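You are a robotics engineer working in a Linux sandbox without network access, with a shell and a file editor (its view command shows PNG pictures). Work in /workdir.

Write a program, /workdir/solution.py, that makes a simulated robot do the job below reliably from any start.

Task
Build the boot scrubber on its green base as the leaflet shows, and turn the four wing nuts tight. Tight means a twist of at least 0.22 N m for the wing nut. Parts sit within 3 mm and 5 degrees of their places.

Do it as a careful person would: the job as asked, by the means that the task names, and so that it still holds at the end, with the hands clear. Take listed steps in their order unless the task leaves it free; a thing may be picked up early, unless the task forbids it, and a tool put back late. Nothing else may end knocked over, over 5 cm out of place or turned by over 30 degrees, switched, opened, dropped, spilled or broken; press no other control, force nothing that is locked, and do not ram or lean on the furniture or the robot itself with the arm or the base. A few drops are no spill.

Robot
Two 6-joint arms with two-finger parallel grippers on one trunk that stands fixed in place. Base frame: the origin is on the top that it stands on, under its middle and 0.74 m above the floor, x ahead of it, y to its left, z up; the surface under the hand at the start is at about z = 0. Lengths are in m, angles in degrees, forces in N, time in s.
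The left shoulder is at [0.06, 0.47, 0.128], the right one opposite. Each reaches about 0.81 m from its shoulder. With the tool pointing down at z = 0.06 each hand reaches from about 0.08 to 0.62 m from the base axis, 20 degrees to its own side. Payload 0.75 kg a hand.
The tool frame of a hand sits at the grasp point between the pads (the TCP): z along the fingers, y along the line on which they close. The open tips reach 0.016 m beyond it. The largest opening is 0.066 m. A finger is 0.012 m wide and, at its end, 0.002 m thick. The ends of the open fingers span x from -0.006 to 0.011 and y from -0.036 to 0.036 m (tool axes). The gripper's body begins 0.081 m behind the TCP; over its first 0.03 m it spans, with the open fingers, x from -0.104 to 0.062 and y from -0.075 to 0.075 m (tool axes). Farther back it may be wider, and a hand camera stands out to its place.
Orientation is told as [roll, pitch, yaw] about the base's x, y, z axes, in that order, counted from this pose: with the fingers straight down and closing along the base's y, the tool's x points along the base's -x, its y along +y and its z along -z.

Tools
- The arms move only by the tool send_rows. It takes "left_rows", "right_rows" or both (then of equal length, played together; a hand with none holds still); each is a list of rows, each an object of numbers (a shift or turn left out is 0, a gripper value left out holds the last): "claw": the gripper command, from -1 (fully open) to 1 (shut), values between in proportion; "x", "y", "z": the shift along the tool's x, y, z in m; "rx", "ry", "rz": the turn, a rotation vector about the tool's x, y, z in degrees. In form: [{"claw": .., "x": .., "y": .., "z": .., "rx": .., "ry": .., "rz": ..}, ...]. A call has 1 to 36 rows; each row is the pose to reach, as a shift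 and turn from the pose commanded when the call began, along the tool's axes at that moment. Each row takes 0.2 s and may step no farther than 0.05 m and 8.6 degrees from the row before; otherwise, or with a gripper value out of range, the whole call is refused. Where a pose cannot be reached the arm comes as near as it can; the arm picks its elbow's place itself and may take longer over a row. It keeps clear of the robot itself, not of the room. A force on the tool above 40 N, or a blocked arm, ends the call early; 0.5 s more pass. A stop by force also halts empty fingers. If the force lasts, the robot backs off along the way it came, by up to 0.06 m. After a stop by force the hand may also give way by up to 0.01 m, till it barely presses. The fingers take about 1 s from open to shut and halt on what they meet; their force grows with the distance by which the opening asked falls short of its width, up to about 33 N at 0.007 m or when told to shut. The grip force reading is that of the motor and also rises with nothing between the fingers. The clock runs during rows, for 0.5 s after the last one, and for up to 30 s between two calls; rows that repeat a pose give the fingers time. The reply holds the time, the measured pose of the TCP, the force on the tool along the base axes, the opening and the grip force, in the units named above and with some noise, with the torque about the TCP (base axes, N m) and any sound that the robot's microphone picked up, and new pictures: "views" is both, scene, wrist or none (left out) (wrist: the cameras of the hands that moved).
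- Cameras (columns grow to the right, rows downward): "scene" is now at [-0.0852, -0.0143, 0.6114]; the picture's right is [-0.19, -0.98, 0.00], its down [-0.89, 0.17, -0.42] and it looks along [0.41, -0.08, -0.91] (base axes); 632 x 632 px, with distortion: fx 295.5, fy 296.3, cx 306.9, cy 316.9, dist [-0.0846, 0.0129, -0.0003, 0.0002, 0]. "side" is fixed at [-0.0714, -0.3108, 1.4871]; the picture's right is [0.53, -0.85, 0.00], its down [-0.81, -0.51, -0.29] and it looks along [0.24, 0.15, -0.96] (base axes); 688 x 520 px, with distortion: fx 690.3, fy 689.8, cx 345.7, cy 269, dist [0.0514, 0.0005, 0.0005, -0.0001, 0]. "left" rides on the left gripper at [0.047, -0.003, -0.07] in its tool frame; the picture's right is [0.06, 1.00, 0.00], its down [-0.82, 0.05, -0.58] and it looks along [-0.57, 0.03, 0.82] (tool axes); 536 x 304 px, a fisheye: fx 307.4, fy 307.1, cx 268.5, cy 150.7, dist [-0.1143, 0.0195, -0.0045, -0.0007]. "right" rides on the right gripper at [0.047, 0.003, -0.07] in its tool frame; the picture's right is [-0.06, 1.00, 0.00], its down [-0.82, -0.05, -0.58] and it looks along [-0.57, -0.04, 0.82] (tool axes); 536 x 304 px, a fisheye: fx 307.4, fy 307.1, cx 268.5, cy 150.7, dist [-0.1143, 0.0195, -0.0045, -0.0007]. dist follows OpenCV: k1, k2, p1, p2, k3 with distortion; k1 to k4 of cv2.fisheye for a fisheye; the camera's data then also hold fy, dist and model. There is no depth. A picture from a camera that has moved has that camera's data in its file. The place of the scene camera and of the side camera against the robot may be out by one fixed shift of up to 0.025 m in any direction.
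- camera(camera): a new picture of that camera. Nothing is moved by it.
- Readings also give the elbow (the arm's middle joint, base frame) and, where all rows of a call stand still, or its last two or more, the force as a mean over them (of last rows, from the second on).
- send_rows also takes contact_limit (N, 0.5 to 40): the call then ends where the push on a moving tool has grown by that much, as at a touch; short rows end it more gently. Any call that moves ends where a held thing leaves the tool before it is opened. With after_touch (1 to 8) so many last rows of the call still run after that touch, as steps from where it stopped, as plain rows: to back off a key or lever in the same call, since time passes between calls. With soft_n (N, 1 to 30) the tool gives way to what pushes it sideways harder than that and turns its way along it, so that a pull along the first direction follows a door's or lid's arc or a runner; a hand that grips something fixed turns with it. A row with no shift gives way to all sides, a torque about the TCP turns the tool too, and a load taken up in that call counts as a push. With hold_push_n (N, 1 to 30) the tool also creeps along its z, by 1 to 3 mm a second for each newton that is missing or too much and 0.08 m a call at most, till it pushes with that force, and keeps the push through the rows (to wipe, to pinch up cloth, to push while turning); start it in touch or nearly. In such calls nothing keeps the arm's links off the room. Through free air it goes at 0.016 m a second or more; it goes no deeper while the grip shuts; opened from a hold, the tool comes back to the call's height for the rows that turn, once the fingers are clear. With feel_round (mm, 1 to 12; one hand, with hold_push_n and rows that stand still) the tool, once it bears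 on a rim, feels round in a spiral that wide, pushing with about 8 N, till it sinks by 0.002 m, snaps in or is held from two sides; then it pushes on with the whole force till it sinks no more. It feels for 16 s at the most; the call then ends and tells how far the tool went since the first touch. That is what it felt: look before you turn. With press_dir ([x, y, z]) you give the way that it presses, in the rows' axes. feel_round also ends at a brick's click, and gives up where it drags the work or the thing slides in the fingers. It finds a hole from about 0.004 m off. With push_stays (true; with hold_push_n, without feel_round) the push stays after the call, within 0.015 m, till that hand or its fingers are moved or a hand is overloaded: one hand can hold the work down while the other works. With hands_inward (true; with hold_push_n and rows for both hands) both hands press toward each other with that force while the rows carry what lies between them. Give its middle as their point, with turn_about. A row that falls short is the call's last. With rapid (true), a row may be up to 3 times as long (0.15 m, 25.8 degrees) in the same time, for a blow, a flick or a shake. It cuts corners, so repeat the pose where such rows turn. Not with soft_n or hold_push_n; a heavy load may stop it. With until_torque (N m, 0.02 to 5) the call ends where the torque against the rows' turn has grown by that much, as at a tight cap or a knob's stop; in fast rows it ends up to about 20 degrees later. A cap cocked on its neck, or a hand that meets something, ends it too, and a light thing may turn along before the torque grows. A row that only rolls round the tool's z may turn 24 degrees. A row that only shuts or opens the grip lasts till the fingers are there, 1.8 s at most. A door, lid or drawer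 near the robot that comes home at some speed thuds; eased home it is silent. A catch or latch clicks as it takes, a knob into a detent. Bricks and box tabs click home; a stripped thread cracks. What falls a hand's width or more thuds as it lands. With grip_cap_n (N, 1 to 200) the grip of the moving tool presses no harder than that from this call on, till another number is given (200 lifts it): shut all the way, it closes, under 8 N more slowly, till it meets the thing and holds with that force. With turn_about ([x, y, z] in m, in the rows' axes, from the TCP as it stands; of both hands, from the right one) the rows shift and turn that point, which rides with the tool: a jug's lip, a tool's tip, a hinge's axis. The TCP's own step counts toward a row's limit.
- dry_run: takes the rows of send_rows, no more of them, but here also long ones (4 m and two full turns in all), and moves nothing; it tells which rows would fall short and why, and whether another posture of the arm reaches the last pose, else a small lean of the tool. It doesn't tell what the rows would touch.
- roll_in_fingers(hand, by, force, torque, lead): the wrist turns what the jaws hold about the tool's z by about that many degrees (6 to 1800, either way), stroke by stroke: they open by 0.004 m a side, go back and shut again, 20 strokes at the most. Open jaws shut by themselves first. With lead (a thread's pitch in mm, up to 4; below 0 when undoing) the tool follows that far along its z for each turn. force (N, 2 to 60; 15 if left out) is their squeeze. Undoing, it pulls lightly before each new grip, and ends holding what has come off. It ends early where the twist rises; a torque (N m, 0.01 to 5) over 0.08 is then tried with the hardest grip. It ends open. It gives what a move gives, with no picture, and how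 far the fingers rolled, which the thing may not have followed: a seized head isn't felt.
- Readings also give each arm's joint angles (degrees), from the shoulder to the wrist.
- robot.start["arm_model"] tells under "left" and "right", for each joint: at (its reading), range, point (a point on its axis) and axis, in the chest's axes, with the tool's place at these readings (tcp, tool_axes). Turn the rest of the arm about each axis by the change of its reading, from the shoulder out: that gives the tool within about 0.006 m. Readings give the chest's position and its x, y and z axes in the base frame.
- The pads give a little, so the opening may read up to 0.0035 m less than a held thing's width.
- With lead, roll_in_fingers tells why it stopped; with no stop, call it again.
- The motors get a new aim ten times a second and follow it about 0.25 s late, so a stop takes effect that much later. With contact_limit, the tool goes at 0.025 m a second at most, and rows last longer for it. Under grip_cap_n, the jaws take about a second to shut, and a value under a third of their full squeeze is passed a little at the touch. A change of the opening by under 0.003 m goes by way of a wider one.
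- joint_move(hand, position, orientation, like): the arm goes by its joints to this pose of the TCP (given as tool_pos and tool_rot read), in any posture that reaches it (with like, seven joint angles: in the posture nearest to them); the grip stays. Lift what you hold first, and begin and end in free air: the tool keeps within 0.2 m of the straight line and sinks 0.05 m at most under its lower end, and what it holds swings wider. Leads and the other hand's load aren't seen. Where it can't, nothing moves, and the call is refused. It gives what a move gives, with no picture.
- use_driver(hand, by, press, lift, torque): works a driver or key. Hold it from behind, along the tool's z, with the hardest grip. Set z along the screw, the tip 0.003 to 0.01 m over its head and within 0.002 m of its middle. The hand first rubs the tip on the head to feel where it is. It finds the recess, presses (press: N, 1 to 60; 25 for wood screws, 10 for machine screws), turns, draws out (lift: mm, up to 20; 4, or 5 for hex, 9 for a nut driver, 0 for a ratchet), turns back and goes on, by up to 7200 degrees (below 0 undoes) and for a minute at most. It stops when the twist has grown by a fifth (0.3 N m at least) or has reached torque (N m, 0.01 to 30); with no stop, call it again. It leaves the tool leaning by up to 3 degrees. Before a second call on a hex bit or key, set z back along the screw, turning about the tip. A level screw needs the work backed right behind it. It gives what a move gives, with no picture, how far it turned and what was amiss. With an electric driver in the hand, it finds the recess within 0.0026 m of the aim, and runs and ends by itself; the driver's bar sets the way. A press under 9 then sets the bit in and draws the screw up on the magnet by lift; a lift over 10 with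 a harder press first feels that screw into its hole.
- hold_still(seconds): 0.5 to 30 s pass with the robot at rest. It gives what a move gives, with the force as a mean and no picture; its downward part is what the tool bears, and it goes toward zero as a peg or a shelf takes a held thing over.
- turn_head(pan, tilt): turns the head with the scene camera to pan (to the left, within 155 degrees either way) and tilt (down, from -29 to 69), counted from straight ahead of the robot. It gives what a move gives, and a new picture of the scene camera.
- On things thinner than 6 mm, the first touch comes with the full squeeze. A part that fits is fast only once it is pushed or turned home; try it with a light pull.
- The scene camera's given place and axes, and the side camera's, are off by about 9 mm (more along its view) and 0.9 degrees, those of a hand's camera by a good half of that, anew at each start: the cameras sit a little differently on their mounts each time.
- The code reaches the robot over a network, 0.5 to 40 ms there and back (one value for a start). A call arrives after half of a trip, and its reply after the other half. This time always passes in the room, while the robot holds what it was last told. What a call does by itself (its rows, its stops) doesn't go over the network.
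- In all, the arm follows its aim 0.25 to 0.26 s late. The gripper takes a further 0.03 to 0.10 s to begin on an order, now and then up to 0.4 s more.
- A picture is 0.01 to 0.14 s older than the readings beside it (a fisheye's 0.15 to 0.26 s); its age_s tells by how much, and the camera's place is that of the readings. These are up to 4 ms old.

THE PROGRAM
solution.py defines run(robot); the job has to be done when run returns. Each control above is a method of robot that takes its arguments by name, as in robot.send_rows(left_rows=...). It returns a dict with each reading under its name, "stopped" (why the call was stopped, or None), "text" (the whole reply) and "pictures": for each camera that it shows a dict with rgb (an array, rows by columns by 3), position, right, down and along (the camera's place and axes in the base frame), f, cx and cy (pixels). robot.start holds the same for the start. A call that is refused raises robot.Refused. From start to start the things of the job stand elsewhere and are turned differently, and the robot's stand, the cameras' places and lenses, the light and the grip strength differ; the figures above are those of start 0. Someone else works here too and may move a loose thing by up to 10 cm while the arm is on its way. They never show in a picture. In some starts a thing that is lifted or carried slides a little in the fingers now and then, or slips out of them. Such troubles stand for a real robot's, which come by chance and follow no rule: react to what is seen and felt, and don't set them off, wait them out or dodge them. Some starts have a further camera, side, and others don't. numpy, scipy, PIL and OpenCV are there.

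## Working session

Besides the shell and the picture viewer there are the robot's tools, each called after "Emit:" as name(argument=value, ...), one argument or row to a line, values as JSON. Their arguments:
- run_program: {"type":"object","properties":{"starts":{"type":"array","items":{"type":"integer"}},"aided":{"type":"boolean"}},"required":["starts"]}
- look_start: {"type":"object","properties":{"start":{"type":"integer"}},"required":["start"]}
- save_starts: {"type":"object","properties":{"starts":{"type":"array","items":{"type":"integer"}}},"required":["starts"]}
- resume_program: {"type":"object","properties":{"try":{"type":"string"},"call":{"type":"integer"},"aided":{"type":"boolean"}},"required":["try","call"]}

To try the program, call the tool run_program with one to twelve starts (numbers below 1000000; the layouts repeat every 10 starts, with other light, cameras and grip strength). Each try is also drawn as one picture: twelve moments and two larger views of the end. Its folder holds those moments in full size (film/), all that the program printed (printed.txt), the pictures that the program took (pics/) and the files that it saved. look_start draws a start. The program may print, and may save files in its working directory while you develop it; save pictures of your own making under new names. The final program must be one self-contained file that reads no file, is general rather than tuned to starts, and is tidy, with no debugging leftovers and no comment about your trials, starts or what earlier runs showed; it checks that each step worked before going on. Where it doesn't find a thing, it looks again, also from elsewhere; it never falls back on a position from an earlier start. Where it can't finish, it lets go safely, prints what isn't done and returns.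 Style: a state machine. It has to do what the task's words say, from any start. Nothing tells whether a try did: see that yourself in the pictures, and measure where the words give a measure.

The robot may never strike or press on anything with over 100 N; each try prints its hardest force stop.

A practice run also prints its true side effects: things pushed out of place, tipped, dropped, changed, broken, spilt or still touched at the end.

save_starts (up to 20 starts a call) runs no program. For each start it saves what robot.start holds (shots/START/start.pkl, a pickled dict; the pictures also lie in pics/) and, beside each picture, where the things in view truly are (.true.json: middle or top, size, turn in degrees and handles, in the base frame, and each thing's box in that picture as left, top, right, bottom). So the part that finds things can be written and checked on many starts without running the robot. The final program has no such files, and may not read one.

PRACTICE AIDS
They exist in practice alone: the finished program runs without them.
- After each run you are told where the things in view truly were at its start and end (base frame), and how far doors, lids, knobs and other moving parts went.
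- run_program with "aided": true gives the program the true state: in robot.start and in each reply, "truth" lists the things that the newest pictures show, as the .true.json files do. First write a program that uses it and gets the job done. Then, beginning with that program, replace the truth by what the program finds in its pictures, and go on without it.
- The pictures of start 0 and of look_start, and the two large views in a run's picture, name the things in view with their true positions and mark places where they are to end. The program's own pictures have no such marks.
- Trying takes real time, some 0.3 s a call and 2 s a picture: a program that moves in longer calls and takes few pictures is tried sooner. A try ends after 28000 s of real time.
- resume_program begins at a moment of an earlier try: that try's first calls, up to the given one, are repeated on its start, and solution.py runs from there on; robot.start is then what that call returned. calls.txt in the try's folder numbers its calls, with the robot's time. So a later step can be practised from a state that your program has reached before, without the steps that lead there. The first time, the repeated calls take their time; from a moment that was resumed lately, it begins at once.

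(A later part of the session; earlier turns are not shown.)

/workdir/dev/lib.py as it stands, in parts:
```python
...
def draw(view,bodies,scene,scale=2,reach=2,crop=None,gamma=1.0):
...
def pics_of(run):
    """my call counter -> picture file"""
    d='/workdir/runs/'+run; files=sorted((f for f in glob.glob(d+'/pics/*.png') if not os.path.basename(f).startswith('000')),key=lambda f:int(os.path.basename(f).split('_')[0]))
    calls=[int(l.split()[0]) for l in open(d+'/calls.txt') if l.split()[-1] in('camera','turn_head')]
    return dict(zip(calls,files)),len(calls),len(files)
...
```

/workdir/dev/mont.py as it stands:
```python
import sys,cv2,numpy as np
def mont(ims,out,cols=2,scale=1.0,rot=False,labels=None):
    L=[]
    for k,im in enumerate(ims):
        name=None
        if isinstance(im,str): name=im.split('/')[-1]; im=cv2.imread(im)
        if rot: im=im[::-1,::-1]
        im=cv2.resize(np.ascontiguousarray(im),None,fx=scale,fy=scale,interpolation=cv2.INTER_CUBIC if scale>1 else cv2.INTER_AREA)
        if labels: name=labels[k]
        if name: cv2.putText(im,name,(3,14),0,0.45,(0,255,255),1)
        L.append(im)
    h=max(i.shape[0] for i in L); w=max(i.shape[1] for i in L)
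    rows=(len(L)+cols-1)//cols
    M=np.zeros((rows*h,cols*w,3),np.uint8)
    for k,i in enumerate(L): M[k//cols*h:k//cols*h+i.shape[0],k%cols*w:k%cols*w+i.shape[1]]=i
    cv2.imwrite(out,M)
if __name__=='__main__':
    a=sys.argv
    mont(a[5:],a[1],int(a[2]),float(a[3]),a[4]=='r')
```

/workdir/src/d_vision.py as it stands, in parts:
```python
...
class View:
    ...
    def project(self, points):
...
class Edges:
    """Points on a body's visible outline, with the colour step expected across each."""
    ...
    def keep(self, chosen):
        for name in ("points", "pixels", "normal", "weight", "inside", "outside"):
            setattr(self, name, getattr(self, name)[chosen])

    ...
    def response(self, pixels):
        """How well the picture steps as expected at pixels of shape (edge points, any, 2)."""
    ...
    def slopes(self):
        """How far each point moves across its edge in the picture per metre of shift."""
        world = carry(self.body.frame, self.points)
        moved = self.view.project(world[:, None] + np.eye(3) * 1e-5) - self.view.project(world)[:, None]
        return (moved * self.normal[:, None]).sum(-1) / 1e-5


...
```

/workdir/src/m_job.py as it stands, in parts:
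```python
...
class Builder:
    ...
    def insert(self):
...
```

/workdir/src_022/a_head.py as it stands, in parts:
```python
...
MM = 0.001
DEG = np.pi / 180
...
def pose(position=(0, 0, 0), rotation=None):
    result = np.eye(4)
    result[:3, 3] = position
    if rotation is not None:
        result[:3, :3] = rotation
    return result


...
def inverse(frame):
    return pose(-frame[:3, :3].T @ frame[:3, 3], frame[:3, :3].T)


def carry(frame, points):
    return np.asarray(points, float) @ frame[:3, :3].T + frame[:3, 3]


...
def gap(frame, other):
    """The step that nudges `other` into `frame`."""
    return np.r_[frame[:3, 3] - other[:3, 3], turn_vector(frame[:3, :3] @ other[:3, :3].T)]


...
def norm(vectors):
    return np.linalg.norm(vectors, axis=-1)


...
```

```bash
cd /workdir/dev; cat dbg.py e10.py mk.py ed.py rec.py; cat t43.py; cat lib.py | head -70
```

```text
from lib import *
SC=np.array([1e3,1e3,1e3,1/DEG,1/DEG,1/DEG])
_log=[None]; CALLS=[0]; NOW=[0.0]; TRUTH={}; _n=[0]
def log(*a):
    if _log[0] is None: _log[0]=open('log.txt','a')
    print('[%d %.0f c%.0f]'%(CALLS[0],NOW[0],time.process_time()),*[np.round(x,2) if isinstance(x,(np.ndarray,float)) else x for x in a],file=_log[0],flush=True)
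class Spy:
    def __init__(s,robot): s._r=robot; s.start=robot.start; s.Refused=robot.Refused; s.last=robot.start
    def __getattr__(s,name):
        f=getattr(s._r,name)
        def g(**k):
            r=f(**k); CALLS[0]+=1; NOW[0]=r.get('time_s',NOW[0]); s.last=r
            if r.get('truth'): TRUTH['now']=r['truth']
            t=r.get('text','')
            if r.get('stopped') or 'out of reach' in t or any(not a.startswith(('left','right','chest','pictures','truth','text','head','time_s','stopped','taken','stops so far')) for a in r): log('!!',name,(r.get('stopped') or '')[:90],{a:b for a,b in r.items() if not a.startswith(('left','right','chest','pictures','truth','text','head','time_s','stopped','stops so far'))},[a for a in r if 'reach' in a])
            return r
        return g
def overlay(view,bodies,scene,scale=1.0):
    im=cv2.resize(np.ascontiguousarray(view.rgb[...,::-1]),None,fx=scale,fy=scale,interpolation=cv2.INTER_CUBIC)
    for b in bodies:
        e=Edges(view,b,scene)
        if not len(e.points): continue
        off,tr=e.search(2)
        for p,o,t in zip(e.pixels,off,tr):
            c=(0,255,0) if t>0.25 and abs(o)<0.5 else (0,255,255) if t>0.25 and abs(o)<1 else (0,0,255) if t>0.25 else (255,0,255)
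            q=(p+0.5)*scale-0.5; cv2.circle(im,(int(q[0]*8),int(q[1]*8)),6,c,-1,cv2.LINE_AA,3)
    return im
def snap(tag,ims):
    h=max(i.shape[0] for i in ims); name='d%03d_%d_%s.jpg'%(CALLS[0],_n[0],tag); _n[0]=(_n[0]+1)%10
    cv2.imwrite(name,np.hstack([np.pad(i,((0,h-i.shape[0]),(0,0),(0,0))) for i in ims]),[1,90]); return name
_fit=fit
def fit(sightings,beliefs,reaches=(6,3,2)):
    s=_fit(sightings,beliefs,reaches); tag=sys._getframe(1).f_code.co_name
    if tag not in ('place_head','find_leaflet','sight_fingers'):
        V=list(dict.fromkeys(v for v,_,_ in sightings))
        name=snap(tag,[overlay(v,[b for w,b,_ in sightings if w is v],[c for w,_,c in sightings if w is v][0],1.5) for v in V])
    else: name=tag
    if tag!='place_head': log('   fit',name,' '.join('%.0f/%.0f'%tuple(x) for x in s),*['| '+' '.join('%.1f'%x for x in b.strain()*b.sigma*SC) for b in beliefs])
    return s
def truth_of(part):
    name=part.kind.name.split()[-2:]; c=carry(part.frame,(lambda p:(p.min(0)+p.max(0))/2)(np.concatenate([s.corners for s in part.solids])))
    T=[t for t in TRUTH.get('now',[]) if name[0] in t['name']]
    if not T: return 'no truth'
    t=min(T,key=lambda t:norm(np.array(t['centre'])-c))
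    return 'truth-est %s yaw %.1f'%(((np.array(t['centre'])-c)*1e3).round(1),wrap(t['yaw']*DEG-yaw_of(part.frame),np.pi/2)/DEG)
def save_state(b):
    c=b.cell; B=b.bench
    pickle.dump(dict(arms=[(a.calibration,a.mount,a.trim,a.finger_sighting,a.base_sightings) for a in b.arms],base=B.base.frame,leaf=[l.frame for l in B.leaflet],head=(B.head_shift,B.head_turn),
        parts=[(p.kind.name,p.frame,p.seat) for p in B.parts],racks=[r.frame for r in B.racks],upset=[k.name for k in B.upset],unexplained=B.unexplained,step=None if b.surveyed_for is None else [k.name for k in b.surveyed_for],calls=CALLS[0]),open('state_%d.pkl'%CALLS[0],'wb'))
def load_state(b,path):
    S=pickle.load(open(path,'rb')); B=b.bench; CALLS[0]=S['calls']
    for a,s in zip(b.arms,S['arms']): a.calibration,a.mount,a.trim,a.finger_sighting,a.base_sightings=s; a.lose_aim()
    B.base=Body(BASE,S['base']); B.leaflet=[Body(LEAFLET,f) for f in S['leaf']]; B.head_shift,B.head_turn=S['head']; B.parts=[]
    for n,f,seat in S['parts']:
        p=Part([k for k in SEARCH_ORDER if k.name==n][0],f); p.seat=seat; B.parts.append(p)
    b.surveyed_for=[k for k in SEARCH_ORDER if k.name in S['step']] if isinstance(S['step'],list) else None; b.ready=True
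    B.upset={k for k in SEARCH_ORDER if k.name in S.get('upset',[])}; B.racks=[Body(RACK,flattened(f)) for f in S.get('racks',[])]; B.unexplained=S.get('unexplained',B.unexplained)
def wrap_log(cls,name,after):
    f=getattr(cls,name)
    def g(self,*a,**k):
        r=f(self,*a,**k); after(self,r,*a,**k); return r
    g.__name__=name; setattr(cls,name,g)
def _glide(arm,r,tool,*a,**k):
    if VERBOSE: log('     glide',arm.side[0],'z %.1f'%(tool[2,3]*1e3),'err',(gap(arm.tool,tool)*SC).round(1),'F',arm.reply[arm.side+'_wrist_force'],'o %.1f'%(arm.opening*1e3),'STOP' if r else '')
VERBOSE=True
wrap_log(Arm,'glide',_glide)
wrap_log(Cell,'survey',lambda c,r,*a,**k:log('stock',' '.join('%s(%d,%d)'%(p.kind.name[:3],*(p.frame[:2,3]*1e3)) for p in c.bench.parts if p.seat is None)))
wrap_log(Cell,'adjust',lambda c,r:log('adjust',r,c.bench.base.frame[:3,3]*1e3,yaw_of(c.bench.base.frame)/DEG))
wrap_log(Builder,'measure_held',lambda b,r,**k:log('  held %.2f'%r,b.watching,'from target',(gap(b.move.part.frame,b.move.target)*SC).round(1),'in hand',(gap(inverse(b.move.grip.tool@b.cell.held[b.move.arm][1]),pose())*SC).round(1)))
_ag=agreement
def agreement(view,body,scene):
    a=_ag(view,body,scene); log('   agree %.2f'%a,sys._getframe(1).f_code.co_name); return a
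MOVES=[]
_send=Arm.send
def send(arm,aims,opening=None,**o):
    before=(NOW[0],arm.aim,arm.reading,arm.aim_age<np.inf); r=_send(arm,aims,opening,**o)
    MOVES.append((arm.side,before,np.array(aims,np.float32),NOW[0],arm.reading,arm.load,bool(r),sys._getframe(1).f_locals.get('free',False),sys._getframe(1).f_locals.get('last'),arm.trim.copy(),o)); return r
Arm.send=send
def drive(robot,resume=None,until=None):
    import traceback
    robot=Spy(robot); t=time.time()
    if resume and 'left' not in robot.start.get('pictures',{}) or resume and 'right' not in robot.start['pictures'] or resume and 'left_tool_pos' not in robot.start:
        r=dict(robot._r.hold_still(seconds=0.5)); r['pictures']={s:robot._r.camera(camera=s)['pictures'][s] for s in SHOULDERS}; robot.start=r
    b=Builder(robot); state=b.get_ready
    if resume: load_state(b,resume); b.cell.adjust(); CALLS[0]+=3; state=b.choose
    while state:
        name=state.__name__
        if name=='choose': save_state(b)
        if until and until(b,name): break
        m=b.move; log('==',name,*([m.arm.side,m.part.kind.name,'seat',m.seat,'tilt %.0f'%(m.grip.tilt/DEG),'at',(m.part.frame[:3,3]*1e3).round(),round(yaw_of(m.part.frame)/DEG),'to',(m.target[:2,3]*1e3).round()] if name in('inspect','grasp','draw_near') else []))
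        def logged():
            try: return state()
            except Exception as e:
                log('SETBACK',name,repr(e),'' if isinstance(e,Setback) else traceback.format_exc()); raise
        logged.__name__=name
        try:
            if name in('finish','report'): state=b.advance(state)
            else: state=b.advance(logged)
        except Exception: print('CRASH',traceback.format_exc()[-300:]); break
    print('t %.0f calls %d'%(NOW[0],CALLS[0]))
    log('real %.0f'%(time.time()-t)); pickle.dump(MOVES,open('moves.pkl','wb')); return b
wrap_log(Builder,'twist_torque',lambda b,r:log('    torque',r,'J6 %.1f'%(b.move.arm.reading[5]/DEG),'z %.1f'%((b.move.arm.tool@inverse(b.move.grip.tool)-b.move.target)[2,3]*1e3),'o %.1f'%(b.move.arm.opening*1e3),'F',b.move.arm.reply[b.move.arm.side+'_wrist_force']))
wrap_log(Bench,'still_there',lambda B,r,*a:log('  still_there',r))
wrap_log(Bench,'pinpoint',lambda B,r,v,p,*a:log('  pinpoint',r,(p.frame[:3,3]*1e3).round(1),round(yaw_of(p.frame)/DEG,1)))
wrap_log(Builder,'on_pegs',lambda b,r:log('  on_pegs',r))
wrap_log(Builder,'feel_around',lambda b,r,*a:log('  FEEL',a))
wrap_log(Arm,'set_opening',lambda a,r,o:log('     open',a.side[0],'%.1f -> %.1f'%(o*1e3,r*1e3)))
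wrap_log(Cell,'go_and_see',lambda c,r,arm,*a,**k:log('  go_and_see',arm.side[0],r))
from dbg import *
RESUME=None
def run(robot): drive(robot,RESUME)
"""mk.py exp.py: builds a stand-alone solution.py from src + dev helpers + the experiment"""
import sys,re,glob
src=''.join(open(f).read() for f in sorted(glob.glob('/workdir/src/[a-z]_*.py')))
extra='''
import pickle,time,os,sys
np.set_printoptions(precision=3,suppress=True,linewidth=170)
R0=np.diag([-1.,1,-1])
def tool(r,side): return pose(r[side+'_tool_pos'],Rotation.from_euler('xyz',r[side+'_tool_rot'],degrees=True).as_matrix()@R0)
'''
for f in sys.argv[1:]:
    t=open(f).read().split("if __name__==")[0]
    extra+=re.sub(r'^from (lib|dbg|kin|t\d+|e\d+) import \*\n','',t,flags=re.M)
open('/workdir/solution.py','w').write(src+(extra if sys.argv[1:] else ''))
def sub(f,*pairs):
    f='/workdir/'+f; s=open(f).read()
    for a,b in zip(pairs[::2],pairs[1::2]):
        assert a in s,(f,a); s=s.replace(a,b)
    open(f,'w').write(s)
def between(f,a,b,new):
    f='/workdir/'+f; s=open(f).read(); i=s.index(a); j=s.index(b,i+1) if b else len(s); open(f,'w').write(s[:i]+new+s[j:])
from lib import *
import re,types
START=pickle.load(open('/workdir/shots/0/start.pkl','rb')) if os.path.exists('/workdir/shots/0/start.pkl') else pickle.load(open(sorted(glob.glob('/workdir/shots/*/start.pkl'))[0],'rb'))
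class FakeRobot:
    start=START
    class Refused(Exception): pass
def builder_at(run,call):
    """a Builder with the last saved state before the call"""
    fs=sorted((int(re.findall(r'\d+',os.path.basename(f))[0]),f) for f in glob.glob('/workdir/runs/%s/state_*.pkl'%run))
    f=[f for n,f in fs if n<=call][-1]; S=pickle.load(open(f,'rb')); b=Builder(FakeRobot()); B=b.bench
    for a,s in zip(b.arms,S['arms']): a.calibration,a.mount,a.trim,a.finger_sighting,a.base_sightings=s
    M=pickle.load(open('/workdir/runs/%s/moves.pkl'%run,'rb')) if os.path.exists('/workdir/runs/%s/moves.pkl'%run) else []
    for a in b.arms:
        first=[m for m in M if m[0]==a.side]
        if first and first[0][1][0]<40:
            a.lens=View(load_pic('/workdir/runs/%s/pics/000_%s.png'%(run,a.side))); a.given_mount=inverse(tool_pose(a.side,first[0][1][2]))@a.lens.given
    B.base=Body(BASE,S['base']); B.leaflet=[Body(LEAFLET,f) for f in S['leaf']]; B.head_shift,B.head_turn=S['head']; B.parts=[]
    for n,f,seat in S['parts']:
        p=Part([k for k in SEARCH_ORDER if k.name==n][0],f); p.seat=seat; B.parts.append(p)
    B.racks=[Body(RACK,flattened(f)) for f in S.get('racks',[])]; B.unexplained=S.get('unexplained',B.unexplained); B.upset={k for k in SEARCH_ORDER if k.name in S.get('upset',[])}
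    return b
_P={}
def view_at(b,run,call,opening=WIDE_OPEN):
    if run not in _P: _P[run]=pics_of(run)[0]
    f=_P[run][call]; side=os.path.basename(f)[:-4].split('_')[1]; v=View(load_pic(f))
    if side=='scene':
        b.bench.place_head(v); return v,None
    arm=b.arms[side=='right']; arm.reading=joints_for(side,v.given@inverse(arm.given_mount)); arm.opening=opening
    v.frame,v.screens=arm.tool@arm.mount,finger_bodies(arm.tool,opening); return v,arm
def loglines(run):
    for l in open('/workdir/runs/%s/log.txt'%run):
        m=re.match(r'\[(\d+) (\d+) c\d+\] (.*)',l)
        if m: yield int(m[1]),int(m[2]),m[3]
def nums(s): return [float(x) for x in re.findall(r'-?\d+\.?\d*(?:e-?\d+)?',s)]
# replay measure_held on recorded pictures: run, optional kind filter
from rec import *
import sys
SC=np.array([1e3,1e3,1e3,1/DEG,1/DEG,1/DEG])
def replay(run,only=None,verbose=False):
    L=list(loglines(run)); P=pics_of(run)[0]; res=[]; b=None
    for i,(c,t,s) in enumerate(L):
        if s.startswith('== grasp'): head=s; b=None; gc=c
        if s.startswith('== '): state=s.split()[1]
        if ' 0.0 -> ' in s and 'open' in s: opening=nums(s)[-1]*MM
        if s.startswith('  held') and (only is None or only in head):
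            v=nums(s); watching='True' in s
            if b is None:
                b=builder_at(run,c); m=re.match(r'== grasp (\w+) (.*) seat (\w+) tilt (\d+)',head); arm=b.arms[m[1]=='right']; kind=[k for k in SEARCH_ORDER if k.name==m[2]][0]
                at=np.array(nums(head.split(' at ')[1])[:3])*MM; part=Part(kind,pose(at)); b.bench.parts=[p for p in b.bench.parts if p.seat is not None or p.kind is not kind or norm(p.frame[:3,3]-at)>0.04]+[part]; seat=int(m[3])
                view_at(b,run,c-watching,opening)
                best=min(((norm(gap(nudged(b.bench.seat_frame(kind,seat)@sp,np.array(v[1:7])/SC)@g.tool,arm.tool)*[1,1,1,.1,.1,.1]),j,k) for j,g in enumerate(kind.grips) for k,sp in enumerate(kind.turns)))
                grip=kind.grips[best[1]]; b.move=Move(arm,part,grip,b.bench.seat_frame(kind,seat)@kind.turns[best[2]],seat); b.cell.held[arm]=part,inverse(grip.tool); arm.shut=True
            other=b.cell.other(arm); b.watching=watching
            arm.look=lambda: view_at(b,run,c-watching,opening)[0]; other.look=lambda: view_at(b,run,c)[0]; arm.opening=opening
            try: r=b.measure_held(search=state=='align')
            except Setback as e: print(run,c,e); continue
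            new=np.r_[gap(part.frame,b.move.target),gap(inverse(grip.tool@b.cell.held[arm][1]),pose())]*np.tile(SC,2); old=np.array(v[1:13])
            d=new-old; res.append((r-v[0],abs(d[:3]).max()))
            if verbose or abs(d[:3]).max()>1.2 or r<v[0]-0.08: print(run,c,state,kind.name,'%.2f->%.2f'%(v[0],r),'old',old[:3],old[[6,8,10]],'new',new[:3].round(1),new[[6,8,10]].round(1),flush=True)
    res=np.array(res); print(run,len(res),'mean share change %.3f'%res[:,0].mean(),'median shift %.2f'%np.median(res[:,1]))
for run in sys.argv[2:]: replay(run,None if sys.argv[1]=='all' else sys.argv[1])
import glob,pickle,os,sys,json,time
SRC='/workdir/src'
def source(upto='z'):
    return ''.join(open(f).read() for f in sorted(glob.glob(SRC+'/[a-z]_*.py')) if os.path.basename(f)[0]<=upto)
for _f in sorted(glob.glob(SRC+'/[a-z]_*.py')): exec(compile(open(_f).read(),_f,'exec'))
np.set_printoptions(precision=3,suppress=True,linewidth=170)
from mont import mont
def draw(view,bodies,scene,scale=2,reach=2,crop=None,gamma=1.0):
    im=np.clip((view.rgb[...,::-1]/255)**gamma*255,0,255).astype(np.uint8)
    im=cv2.resize(im,None,fx=scale,fy=scale,interpolation=cv2.INTER_CUBIC)
    for b in bodies:
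        e=Edges(view,b,scene)
        if not len(e.points): continue
        off,tr=e.search(reach)
        for p,o,t in zip(e.pixels,off,tr):
            c=(0,255,0) if t>0.25 and abs(o)<0.5 else (0,255,255) if t>0.25 and abs(o)<1 else (0,0,255) if t>0.25 else (255,0,255)
            q=(p+0.5)*scale-0.5
            cv2.circle(im,(int(q[0]*8),int(q[1]*8)),8,c,-1,cv2.LINE_AA,3)
    if crop is not None:
        x0,y0,x1,y1=[max(0,int(c*scale)) for c in crop]; im=im[y0:y1,x0:x1]
    return im
R0=np.diag([-1.,1,-1])
def tool(r,side): return pose(r[side+'_tool_pos'],Rotation.from_euler('xyz',r[side+'_tool_rot'],degrees=True).as_matrix()@R0)
PAL=np.array([(200,200,200),(0,160,0),(60,140,220),(0,0,0),(0,0,255),(0,255,255),(80,80,80),(255,0,255),(255,255,255),(255,120,0),(255,120,0),(255,120,0)],np.uint8)
def pics_of(run):
    """my call counter -> picture file"""
    d='/workdir/runs/'+run; files=sorted((f for f in glob.glob(d+'/pics/*.png') if not os.path.basename(f).startswith('000')),key=lambda f:int(os.path.basename(f).split('_')[0]))
    calls=[int(l.split()[0]) for l in open(d+'/calls.txt') if l.split()[-1] in('camera','turn_head')]
    return dict(zip(calls,files)),len(calls),len(files)
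def load_pic(f):
    p=json.load(open(f[:-4]+'.json')); p['rgb']=cv2.imread(f)[...,::-1]; return p
```

```bash
cd /workdir; grep -n "^\[21[5-9] \|^\[22[0-9] \|^\[23[0-9] " runs/022_start55/log.txt | cut -c1-220 | head -40; ls runs/022_start55/d21* runs/022_start55/d22*
```

```text
227:[217 459 c18]   go_and_see r True
228:[217 459 c18] == align
229:[219 459 c18]    fit d219_0_measure_held.jpg 166/180 | -0.2 -0.2 -0.4 0.0 -0.0 0.1
230:[219 459 c18]    fit d219_1_measure_held.jpg 137/210 117/197 75/84 153/168 | 0.3 -1.1 1.4 -0.2 0.0 0.0 | 0.0 -0.1 -1.5 0.5 -0.8 0.1 | -0.1 0.3 -0.2 0.0 0.0 0.0
231:[219 459 c18]   held 0.62 True from target [ -3.2   0.7 143.    0.3   0.6  -0.2] in hand [-0.4 -0.3 -0.5 -0.5  0.4  0.1]
232:[220 460 c18]      glide l z 197.3 err [ 0.4  0.1 -0.8  0.   0.1 -0.1] F [2.6, -6.3, 0.8] o 3.4 
233:[221 463 c18]      glide l z 163.3 err [ 0.4  0.7 -1.   0.3  0.  -0. ] F [1.7, -1.2, 0.4] o 3.4 
234:[223 463 c18]    fit d223_2_measure_held.jpg 143/158 | -0.1 -0.1 -0.3 0.0 0.0 0.1
235:[223 463 c19]    fit d223_3_measure_held.jpg 144/220 94/182 56/63 142/160 | 0.4 -0.4 0.7 -0.1 -0.0 -0.1 | 3.6 0.0 -0.9 0.5 -0.9 0.2 | -0.1 0.1 -0.1 -0.0 0.0 0.0
236:[223 463 c19]   held 0.59 True from target [  1.   -4.  108.    0.5   0.    0.2] in hand [ 3.9 -0.2  0.1 -0.5  0.7  0.2]
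237:[223 463 c19] == insert
238:[224 465 c19]      glide l z 158.8 err [-1.  -0.6  1.5  0.1  0.1  0.1] F [2.3, -6.5, -0.6] o 3.4 
239:[225 467 c19]      glide l z 155.8 err [ 0.1  0.2  0.3 -0.1  0.   0.2] F [2.7, -6.6, -1.0] o 3.4 
240:[226 469 c19]      glide l z 148.3 err [ 0.8 -0.3  5.  -0.4 -0.3 -0.1] F [0.7, 0.2, 11.6] o 3.4 
241:[228 469 c19]    fit d228_4_measure_held.jpg 130/158 | -0.1 -0.1 -0.2 -0.0 0.0 0.1
242:[228 469 c19]    fit d228_5_measure_held.jpg 133/213 81/171 48/54 136/159 | 0.7 -0.9 1.3 -0.1 0.0 -0.1 | 4.2 -0.1 -0.7 0.0 0.4 -0.0 | -0.1 0.2 -0.2 -0.0 -0.0 0.0
243:[228 469 c19]   held 0.55 True from target [ 0.6  3.9 98.6 -0.2 -0.8  0.1] in hand [-0.4 -0.1 -0.7 -0.   1.1 -0. ]
244:[228 469 c19]   on_pegs False
245:[229 477 c19]   FEEL (np.float64(0.094), 0.003)
246:[230 479 c19]      glide l z 147.2 err [ 0.1 -0.4  0.8 -0.1 -0.  -0.2] F [2.9, -6.9, -0.4] o 3.4 
247:[232 479 c19]    fit d232_6_measure_held.jpg 138/158 | -0.0 -0.1 -0.3 -0.0 0.0 0.1
248:[232 479 c19]    fit d232_7_measure_held.jpg 143/224 94/170 54/62 138/158 | 0.6 -1.0 1.5 -0.2 0.1 -0.1 | 1.1 -0.0 0.1 0.5 -0.2 0.2 | -0.1 0.2 -0.2 -0.0 -0.0 0.0
249:[232 479 c19]   held 0.60 True from target [-0.  -0.  93.4 -0.4  0.4 -0.4] in hand [-1.4 -0.2 -0.5 -0.5  0.8  0.2]
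250:[232 479 c19]   on_pegs True
251:[232 479 c19] == lower
252:[233 485 c19]      glide l z 57.3 err [-0.1  0.3 -0.6 -0.1 -0.1 -0.4] F [0.8, 0.1, 0.7] o 3.4 
253:[234 486 c19]      glide l z 52.8 err [-0.   0.5  1.5 -0.1 -0.1 -0.4] F [-0.9, 2.7, 6.4] o 3.4 
254:[236 486 c19]    fit d236_8_measure_held.jpg 111/121 | 0.1 -0.1 -0.2 0.0 0.0 0.1
255:[236 486 c19]    fit d236_9_measure_held.jpg 146/220 51/89 22/22 112/122 | 0.2 0.0 0.8 -0.0 0.0 -0.0 | 0.5 -0.0 0.2 0.7 -0.5 0.3 | -0.0 0.1 -0.0 -0.0 -0.0 0.0
256:[236 486 c19]   held 0.63 True from target [ 0.8 -0.4  0.4 -0.7  0.2 -0.4] in hand [-1.7 -0.3 -0.2 -0.7  0.4  0.3]
257:[237 488 c19]      open l 7.0 -> 6.8
258:[237 488 c19] == verify
259:[238 493 c19]      glide l z 175.9 err [ 0.2  0.8  0.4 -0.2 -0.2  0. ] F [0.0, -0.2, -2.6] o 6.8 
runs/022_start55/d219_0_measure_held.jpg
runs/022_start55/d219_1_measure_held.jpg
runs/022_start55/d223_2_measure_held.jpg
runs/022_start55/d223_3_measure_held.jpg
runs/022_start55/d228_4_measure_held.jpg
runs/022_start55/d228_5_measure_held.jpg
```

View /workdir/runs/022_start55/d219_1_measure_held.jpg

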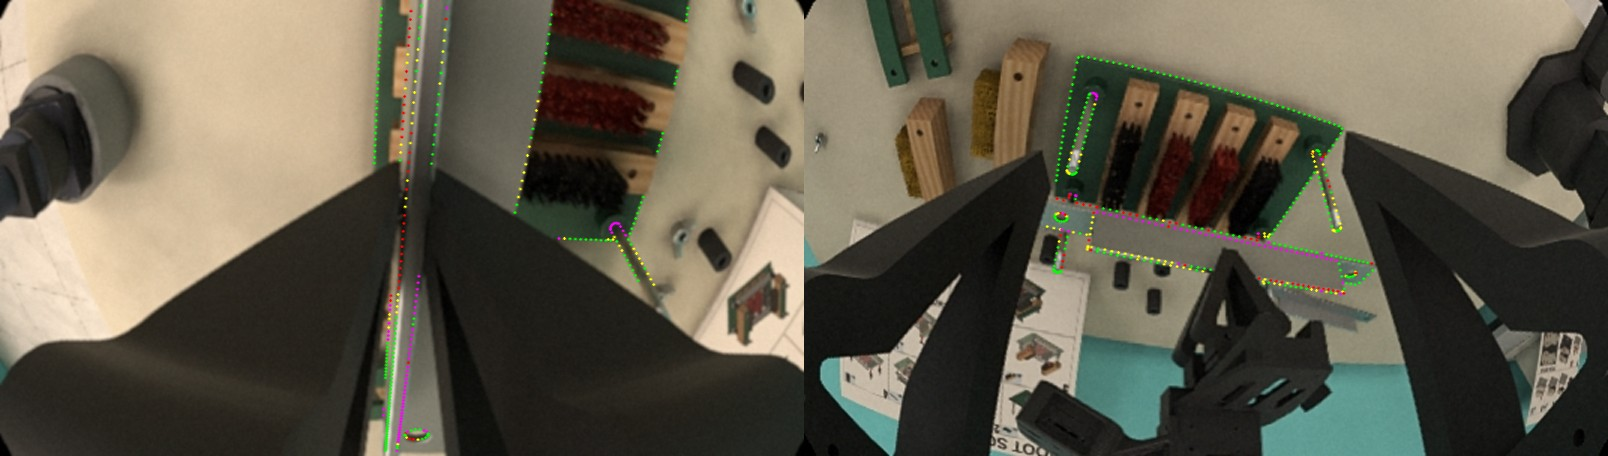

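```bash
cd /workdir/dev; cat > t44.py <<'E'
import lib,sys
from lib import *
_bn=lib.best_nudge
def bn(sightings,pivot,spans,steps,telling=None):
    if telling is not None:
        xs=np.arange(-20,21,1.0)*MM
        for s in sightings:
            e=Edges(*s,spacing=3); sl=e.slopes(); e.keep(abs(sl@telling)>0.3*norm(sl)); w=carry(e.body.frame,e.points)
            sc=e.weight@np.minimum(e.response(e.view.project(w[:,None]+xs[:,None]*telling)),20)
            print('  n %.0f'%e.weight.sum(),' '.join('%d'%v for v in sc))
        ims=[draw(s[0],[s[1]],s[2],2) for s in sightings]; cv2.imwrite('/workdir/v/t44_%d.jpg'%bn.n,np.hstack(ims)); bn.n+=1
    r=_bn(sightings,pivot,spans,steps,telling); print('nudge',(gap(inverse(pivot)@r@pivot,pose())*np.array([1e3]*3+[1/DEG]*3)).round(1))
    return r
bn.n=0
lib.best_nudge=bn
sys.argv=['',sys.argv[1],sys.argv[2]]
exec(open('t43.py').read().replace('verbose=False','verbose=True'))
E
python3 t44.py 'bar seat 1' 022_start55 | cut -c1-230 | head -40
```

```text
nudge [ 0.  0. -0.  0. -0.  0.]Traceback (most recent call last):
  File "/workdir/dev/t44.py", line 17, in <module>
    exec(open('t43.py').read().replace('verbose=False','verbose=True'))
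    ~~~~^^^^^^^^^^^^^^^^^^^^^^^^^^^^^^^^^^^^^^^^^^^^^^^^^^^^^^^^^^^^^^^
  File "<string>", line 27, in <module>
  File "<string>", line 21, in replay
  File "/workdir/src/m_job.py", line 274, in measure_held
    search_pose(sightings, part.frame, (0.02, 0, 0, 0, 0, 0), (0.7 * MM,) * 6, part.frame[:3, 0])
    ~~~~~~~~~~~^^^^^^^^^^^^^^^^^^^^^^^^^^^^^^^^^^^^^^^^^^^^^^^^^^^^^^^^^^^^^^^^^^^^^^^^^^^^^^^^^^
  File "/workdir/src/d_vision.py", line 268, in search_pose
    body.frame = best_nudge(sightings, pivot, spans, steps, telling) @ body.frame
                 ~~~~~~~~~~^^^^^^^^^^^^^^^^^^^^^^^^^^^^^^^^^^^^^^^^^
  File "/workdir/dev/t44.py", line 9, in bn
    sc=e.weight@np.minimum(e.response(e.view.project(w[:,None]+xs[:,None]*telling)),20)
                           ~~~~~~~~~~^^^^^^^^^^^^^^^^^^^^^^^^^^^^^^^^^^^^^^^^^^^^^^
  File "/workdir/src/d_vision.py", line 154, in response
    step = sum(view.sample(view.tones, pixels + shift - normal * 0.8)
           ~~~^^^^^^^^^^^^^^^^^^^^^^^^^^^^^^^^^^^^^^^^^^^^^^^^^^^^^^^
               - view.sample(view.tones, pixels + shift + normal * 0.8) for shift in (-side, 0, side)) / 3
               ^^^^^^^^^^^^^^^^^^^^^^^^^^^^^^^^^^^^^^^^^^^^^^^^^^^^^^^^^^^^^^^^^^^^^^^^^^^^^^^^^^^^^^^
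  File "/workdir/src/d_vision.py", line 154, in <genexpr>
    step = sum(view.sample(view.tones, pixels + shift - normal * 0.8)
               ~~~~~~~~~~~^^^^^^^^^^^^^^^^^^^^^^^^^^^^^^^^^^^^^^^^^^^
  File "/workdir/src/d_vision.py", line 57, in sample
    grid = np.asarray(pixels, np.float32).reshape(len(pixels), -1, 2)
ValueError: cannot reshape array of size 0 into shape (0,newaxis,2)
```

```bash
cd /workdir/dev; sed -i 's/            sc=e.weight@/            if not len(w): print("  none"); continue\n            sc=e.weight@/' t44.py; python3 t44.py 'bar seat 1' 022_start55 | cut -c1-230 | head -40;  python3 t44.py 'bar seat 0' 022_start55 | cut -c1-230 | head -12
```

```text
nudge [ 0.  0. -0.  0. -0.  0.]
  none
  n 20 27 30 36 32 38 37 26 18 21 25 19 31 37 37 34 29 34 40 84 161 250 331 259 237 213 133 57 57 62 66 69 83 99 110 110 63 108 122 94 82 79
nudge [ 0.7  0.   0.  -0.  -0.  -0. ]
022_start55 256 align scraper bar 0.79->0.82 old [ -0.8  -0.8 160.3] [-1.5  0.4 -0.6] new [ -0.7  -0.5 160.2] [-1.   0.5 -0.6]
nudge [ 0.   0.   0.   0.  -0.5 -0. ]
  none
  n 18 128 140 137 124 103 78 53 31 18 12 14 13 14 13 14 17 37 127 193 254 235 192 168 105 62 43 43 52 50 48 37 38 55 59 59 54 47 60 72 67 101
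nudge [-0.7  0.  -0.  -0.  -0.  -0. ]
022_start55 260 align scraper bar 0.76->0.75 old [  0.3   2.2 108.7] [-0.1  0.3 -0.6] new [  0.1   2.5 108.8] [ 0.   0.2 -0.5]
  none
  n 18 26 44 67 83 103 129 134 129 114 90 64 44 27 22 21 22 23 33 98 208 245 265 182 146 91 49 32 68 100 109 115 85 51 70 102 89 75 106 118 103 96
nudge [ 0.7 -0.   0.   0.   0.   0. ]
022_start55 268 insert scraper bar 0.77->0.76 old [-0.5  0.2 91.5] [-0.   0.6 -0.3] new [-0.7  0.2 91.6] [-0.4  0.5 -0.2]
  none
  n 27 151 95 62 56 58 66 60 69 64 63 62 61 63 58 53 61 82 148 246 310 305 247 188 125 84 85 89 87 97 102 100 93 85 78 82 84 72 90 124 139 118
nudge [ 0.  0.  0. -0.  0.  0.]
022_start55 272 lower scraper bar 0.47->0.49 old [-0.7 -0.2 -0.2] [-0.3  1.8 -1. ] new [-0.7 -0.2 -0.1] [-0.3  1.7 -0.9]
  none
  n 28 136 95 63 52 63 63 57 58 59 63 59 61 64 60 56 60 85 158 241 295 307 264 197 119 84 76 77 82 90 93 100 98 87 77 80 76 67 95 130 144 122
nudge [ 0.  0. -0.  0.  0.  0.]
022_start55 274 lower scraper bar 0.50->0.54 old [-1.   1.5 -0.8] [ 1.4  2.4 -0.5] new [-0.9 -0.3 -0.7] [-0.6  2.3 -0.7]
022_start55 5 mean share change 0.017 median shift 0.32
nudge [-0.  -0.  -1.4  0.  -1.   0. ]
  n 20 99 99 93 89 81 81 65 46 61 133 226 344 360 313 247 160 76 105 104 101 98 62 77 112 114 117 101 74 61 88 99 103 98 41 46 49 31 21 15 16 18
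  n 28 53 63 91 119 136 121 114 112 103 87 91 104 91 76 67 71 83 106 133 172 213 241 218 169 112 72 59 64 68 75 76 66 57 59 64 62 55 62 69 72 69
nudge [-8.4  0.   0.   0.   0.  -0. ]
022_start55 219 align scraper bar 0.62->0.49 old [ -3.2   0.7 143. ] [-0.4 -0.5  0.4] new [ -2.9  -7.7 143.3] [ 7.9 -0.4  1.8]
nudge [ 0.  -0.  -1.4 -0.   0.5  0. ]
  n 10 84 87 70 50 34 35 53 74 89 90 88 81 78 74 65 51 31 39 78 135 175 172 145 103 50 23 55 76 80 67 41 24 17 10 5 5 5 4 4 4 5
  n 28 53 43 44 45 56 67 78 80 94 99 108 128 126 122 100 92 119 128 114 98 85 67 63 71 87 111 146 185 221 242 238 219 170 118 92 89 96 99 96 89 76
nudge [0. 0. 0. 0. 0. 0.]
022_start55 223 align scraper bar 0.59->0.54 old [  1.  -4. 108.] [3.9 0.1 0.7] new [  1.3  -7.8 108. ] [7.8 0.4 1.3]
  n 10 9 18 36 62 84 94 92 73 53 46 56 77 94 99 98 92 82 78 69 54 36 26 52 99 152 181 163 114 51 15 34 56 69 64 52 32 15 7 4 4 4
  n 28 51 58 76 108 127 113 85 75 82 95 103 112 134 127 100 84 75 81 86 82 72 62 58 64 77 99 135 189 232 248 250 225 169 110 80 69 73 78 88 84 77
```

```bash
cd /workdir/v; python3 -c "
import cv2,numpy as np,sys
sys.path.insert(0,'../dev')
from lib import *
P=pics_of('022_start55')[0]
a=cv2.imread('t44_0.jpg')[500:608,480:640]; b=cv2.imread(P[218])[250:304,240:320]; c=cv2.imread(P[222])[250:304,240:320]; d=cv2.imread(P[235])[250:304,240:320]
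cv2.imwrite('x.png',np.vstack([np.hstack([cv2.resize(i,(640,432),interpolation=cv2.INTER_CUBIC) for i in r]) for r in ((a,b),(c,d))]))"
```

```text
(no output)
```

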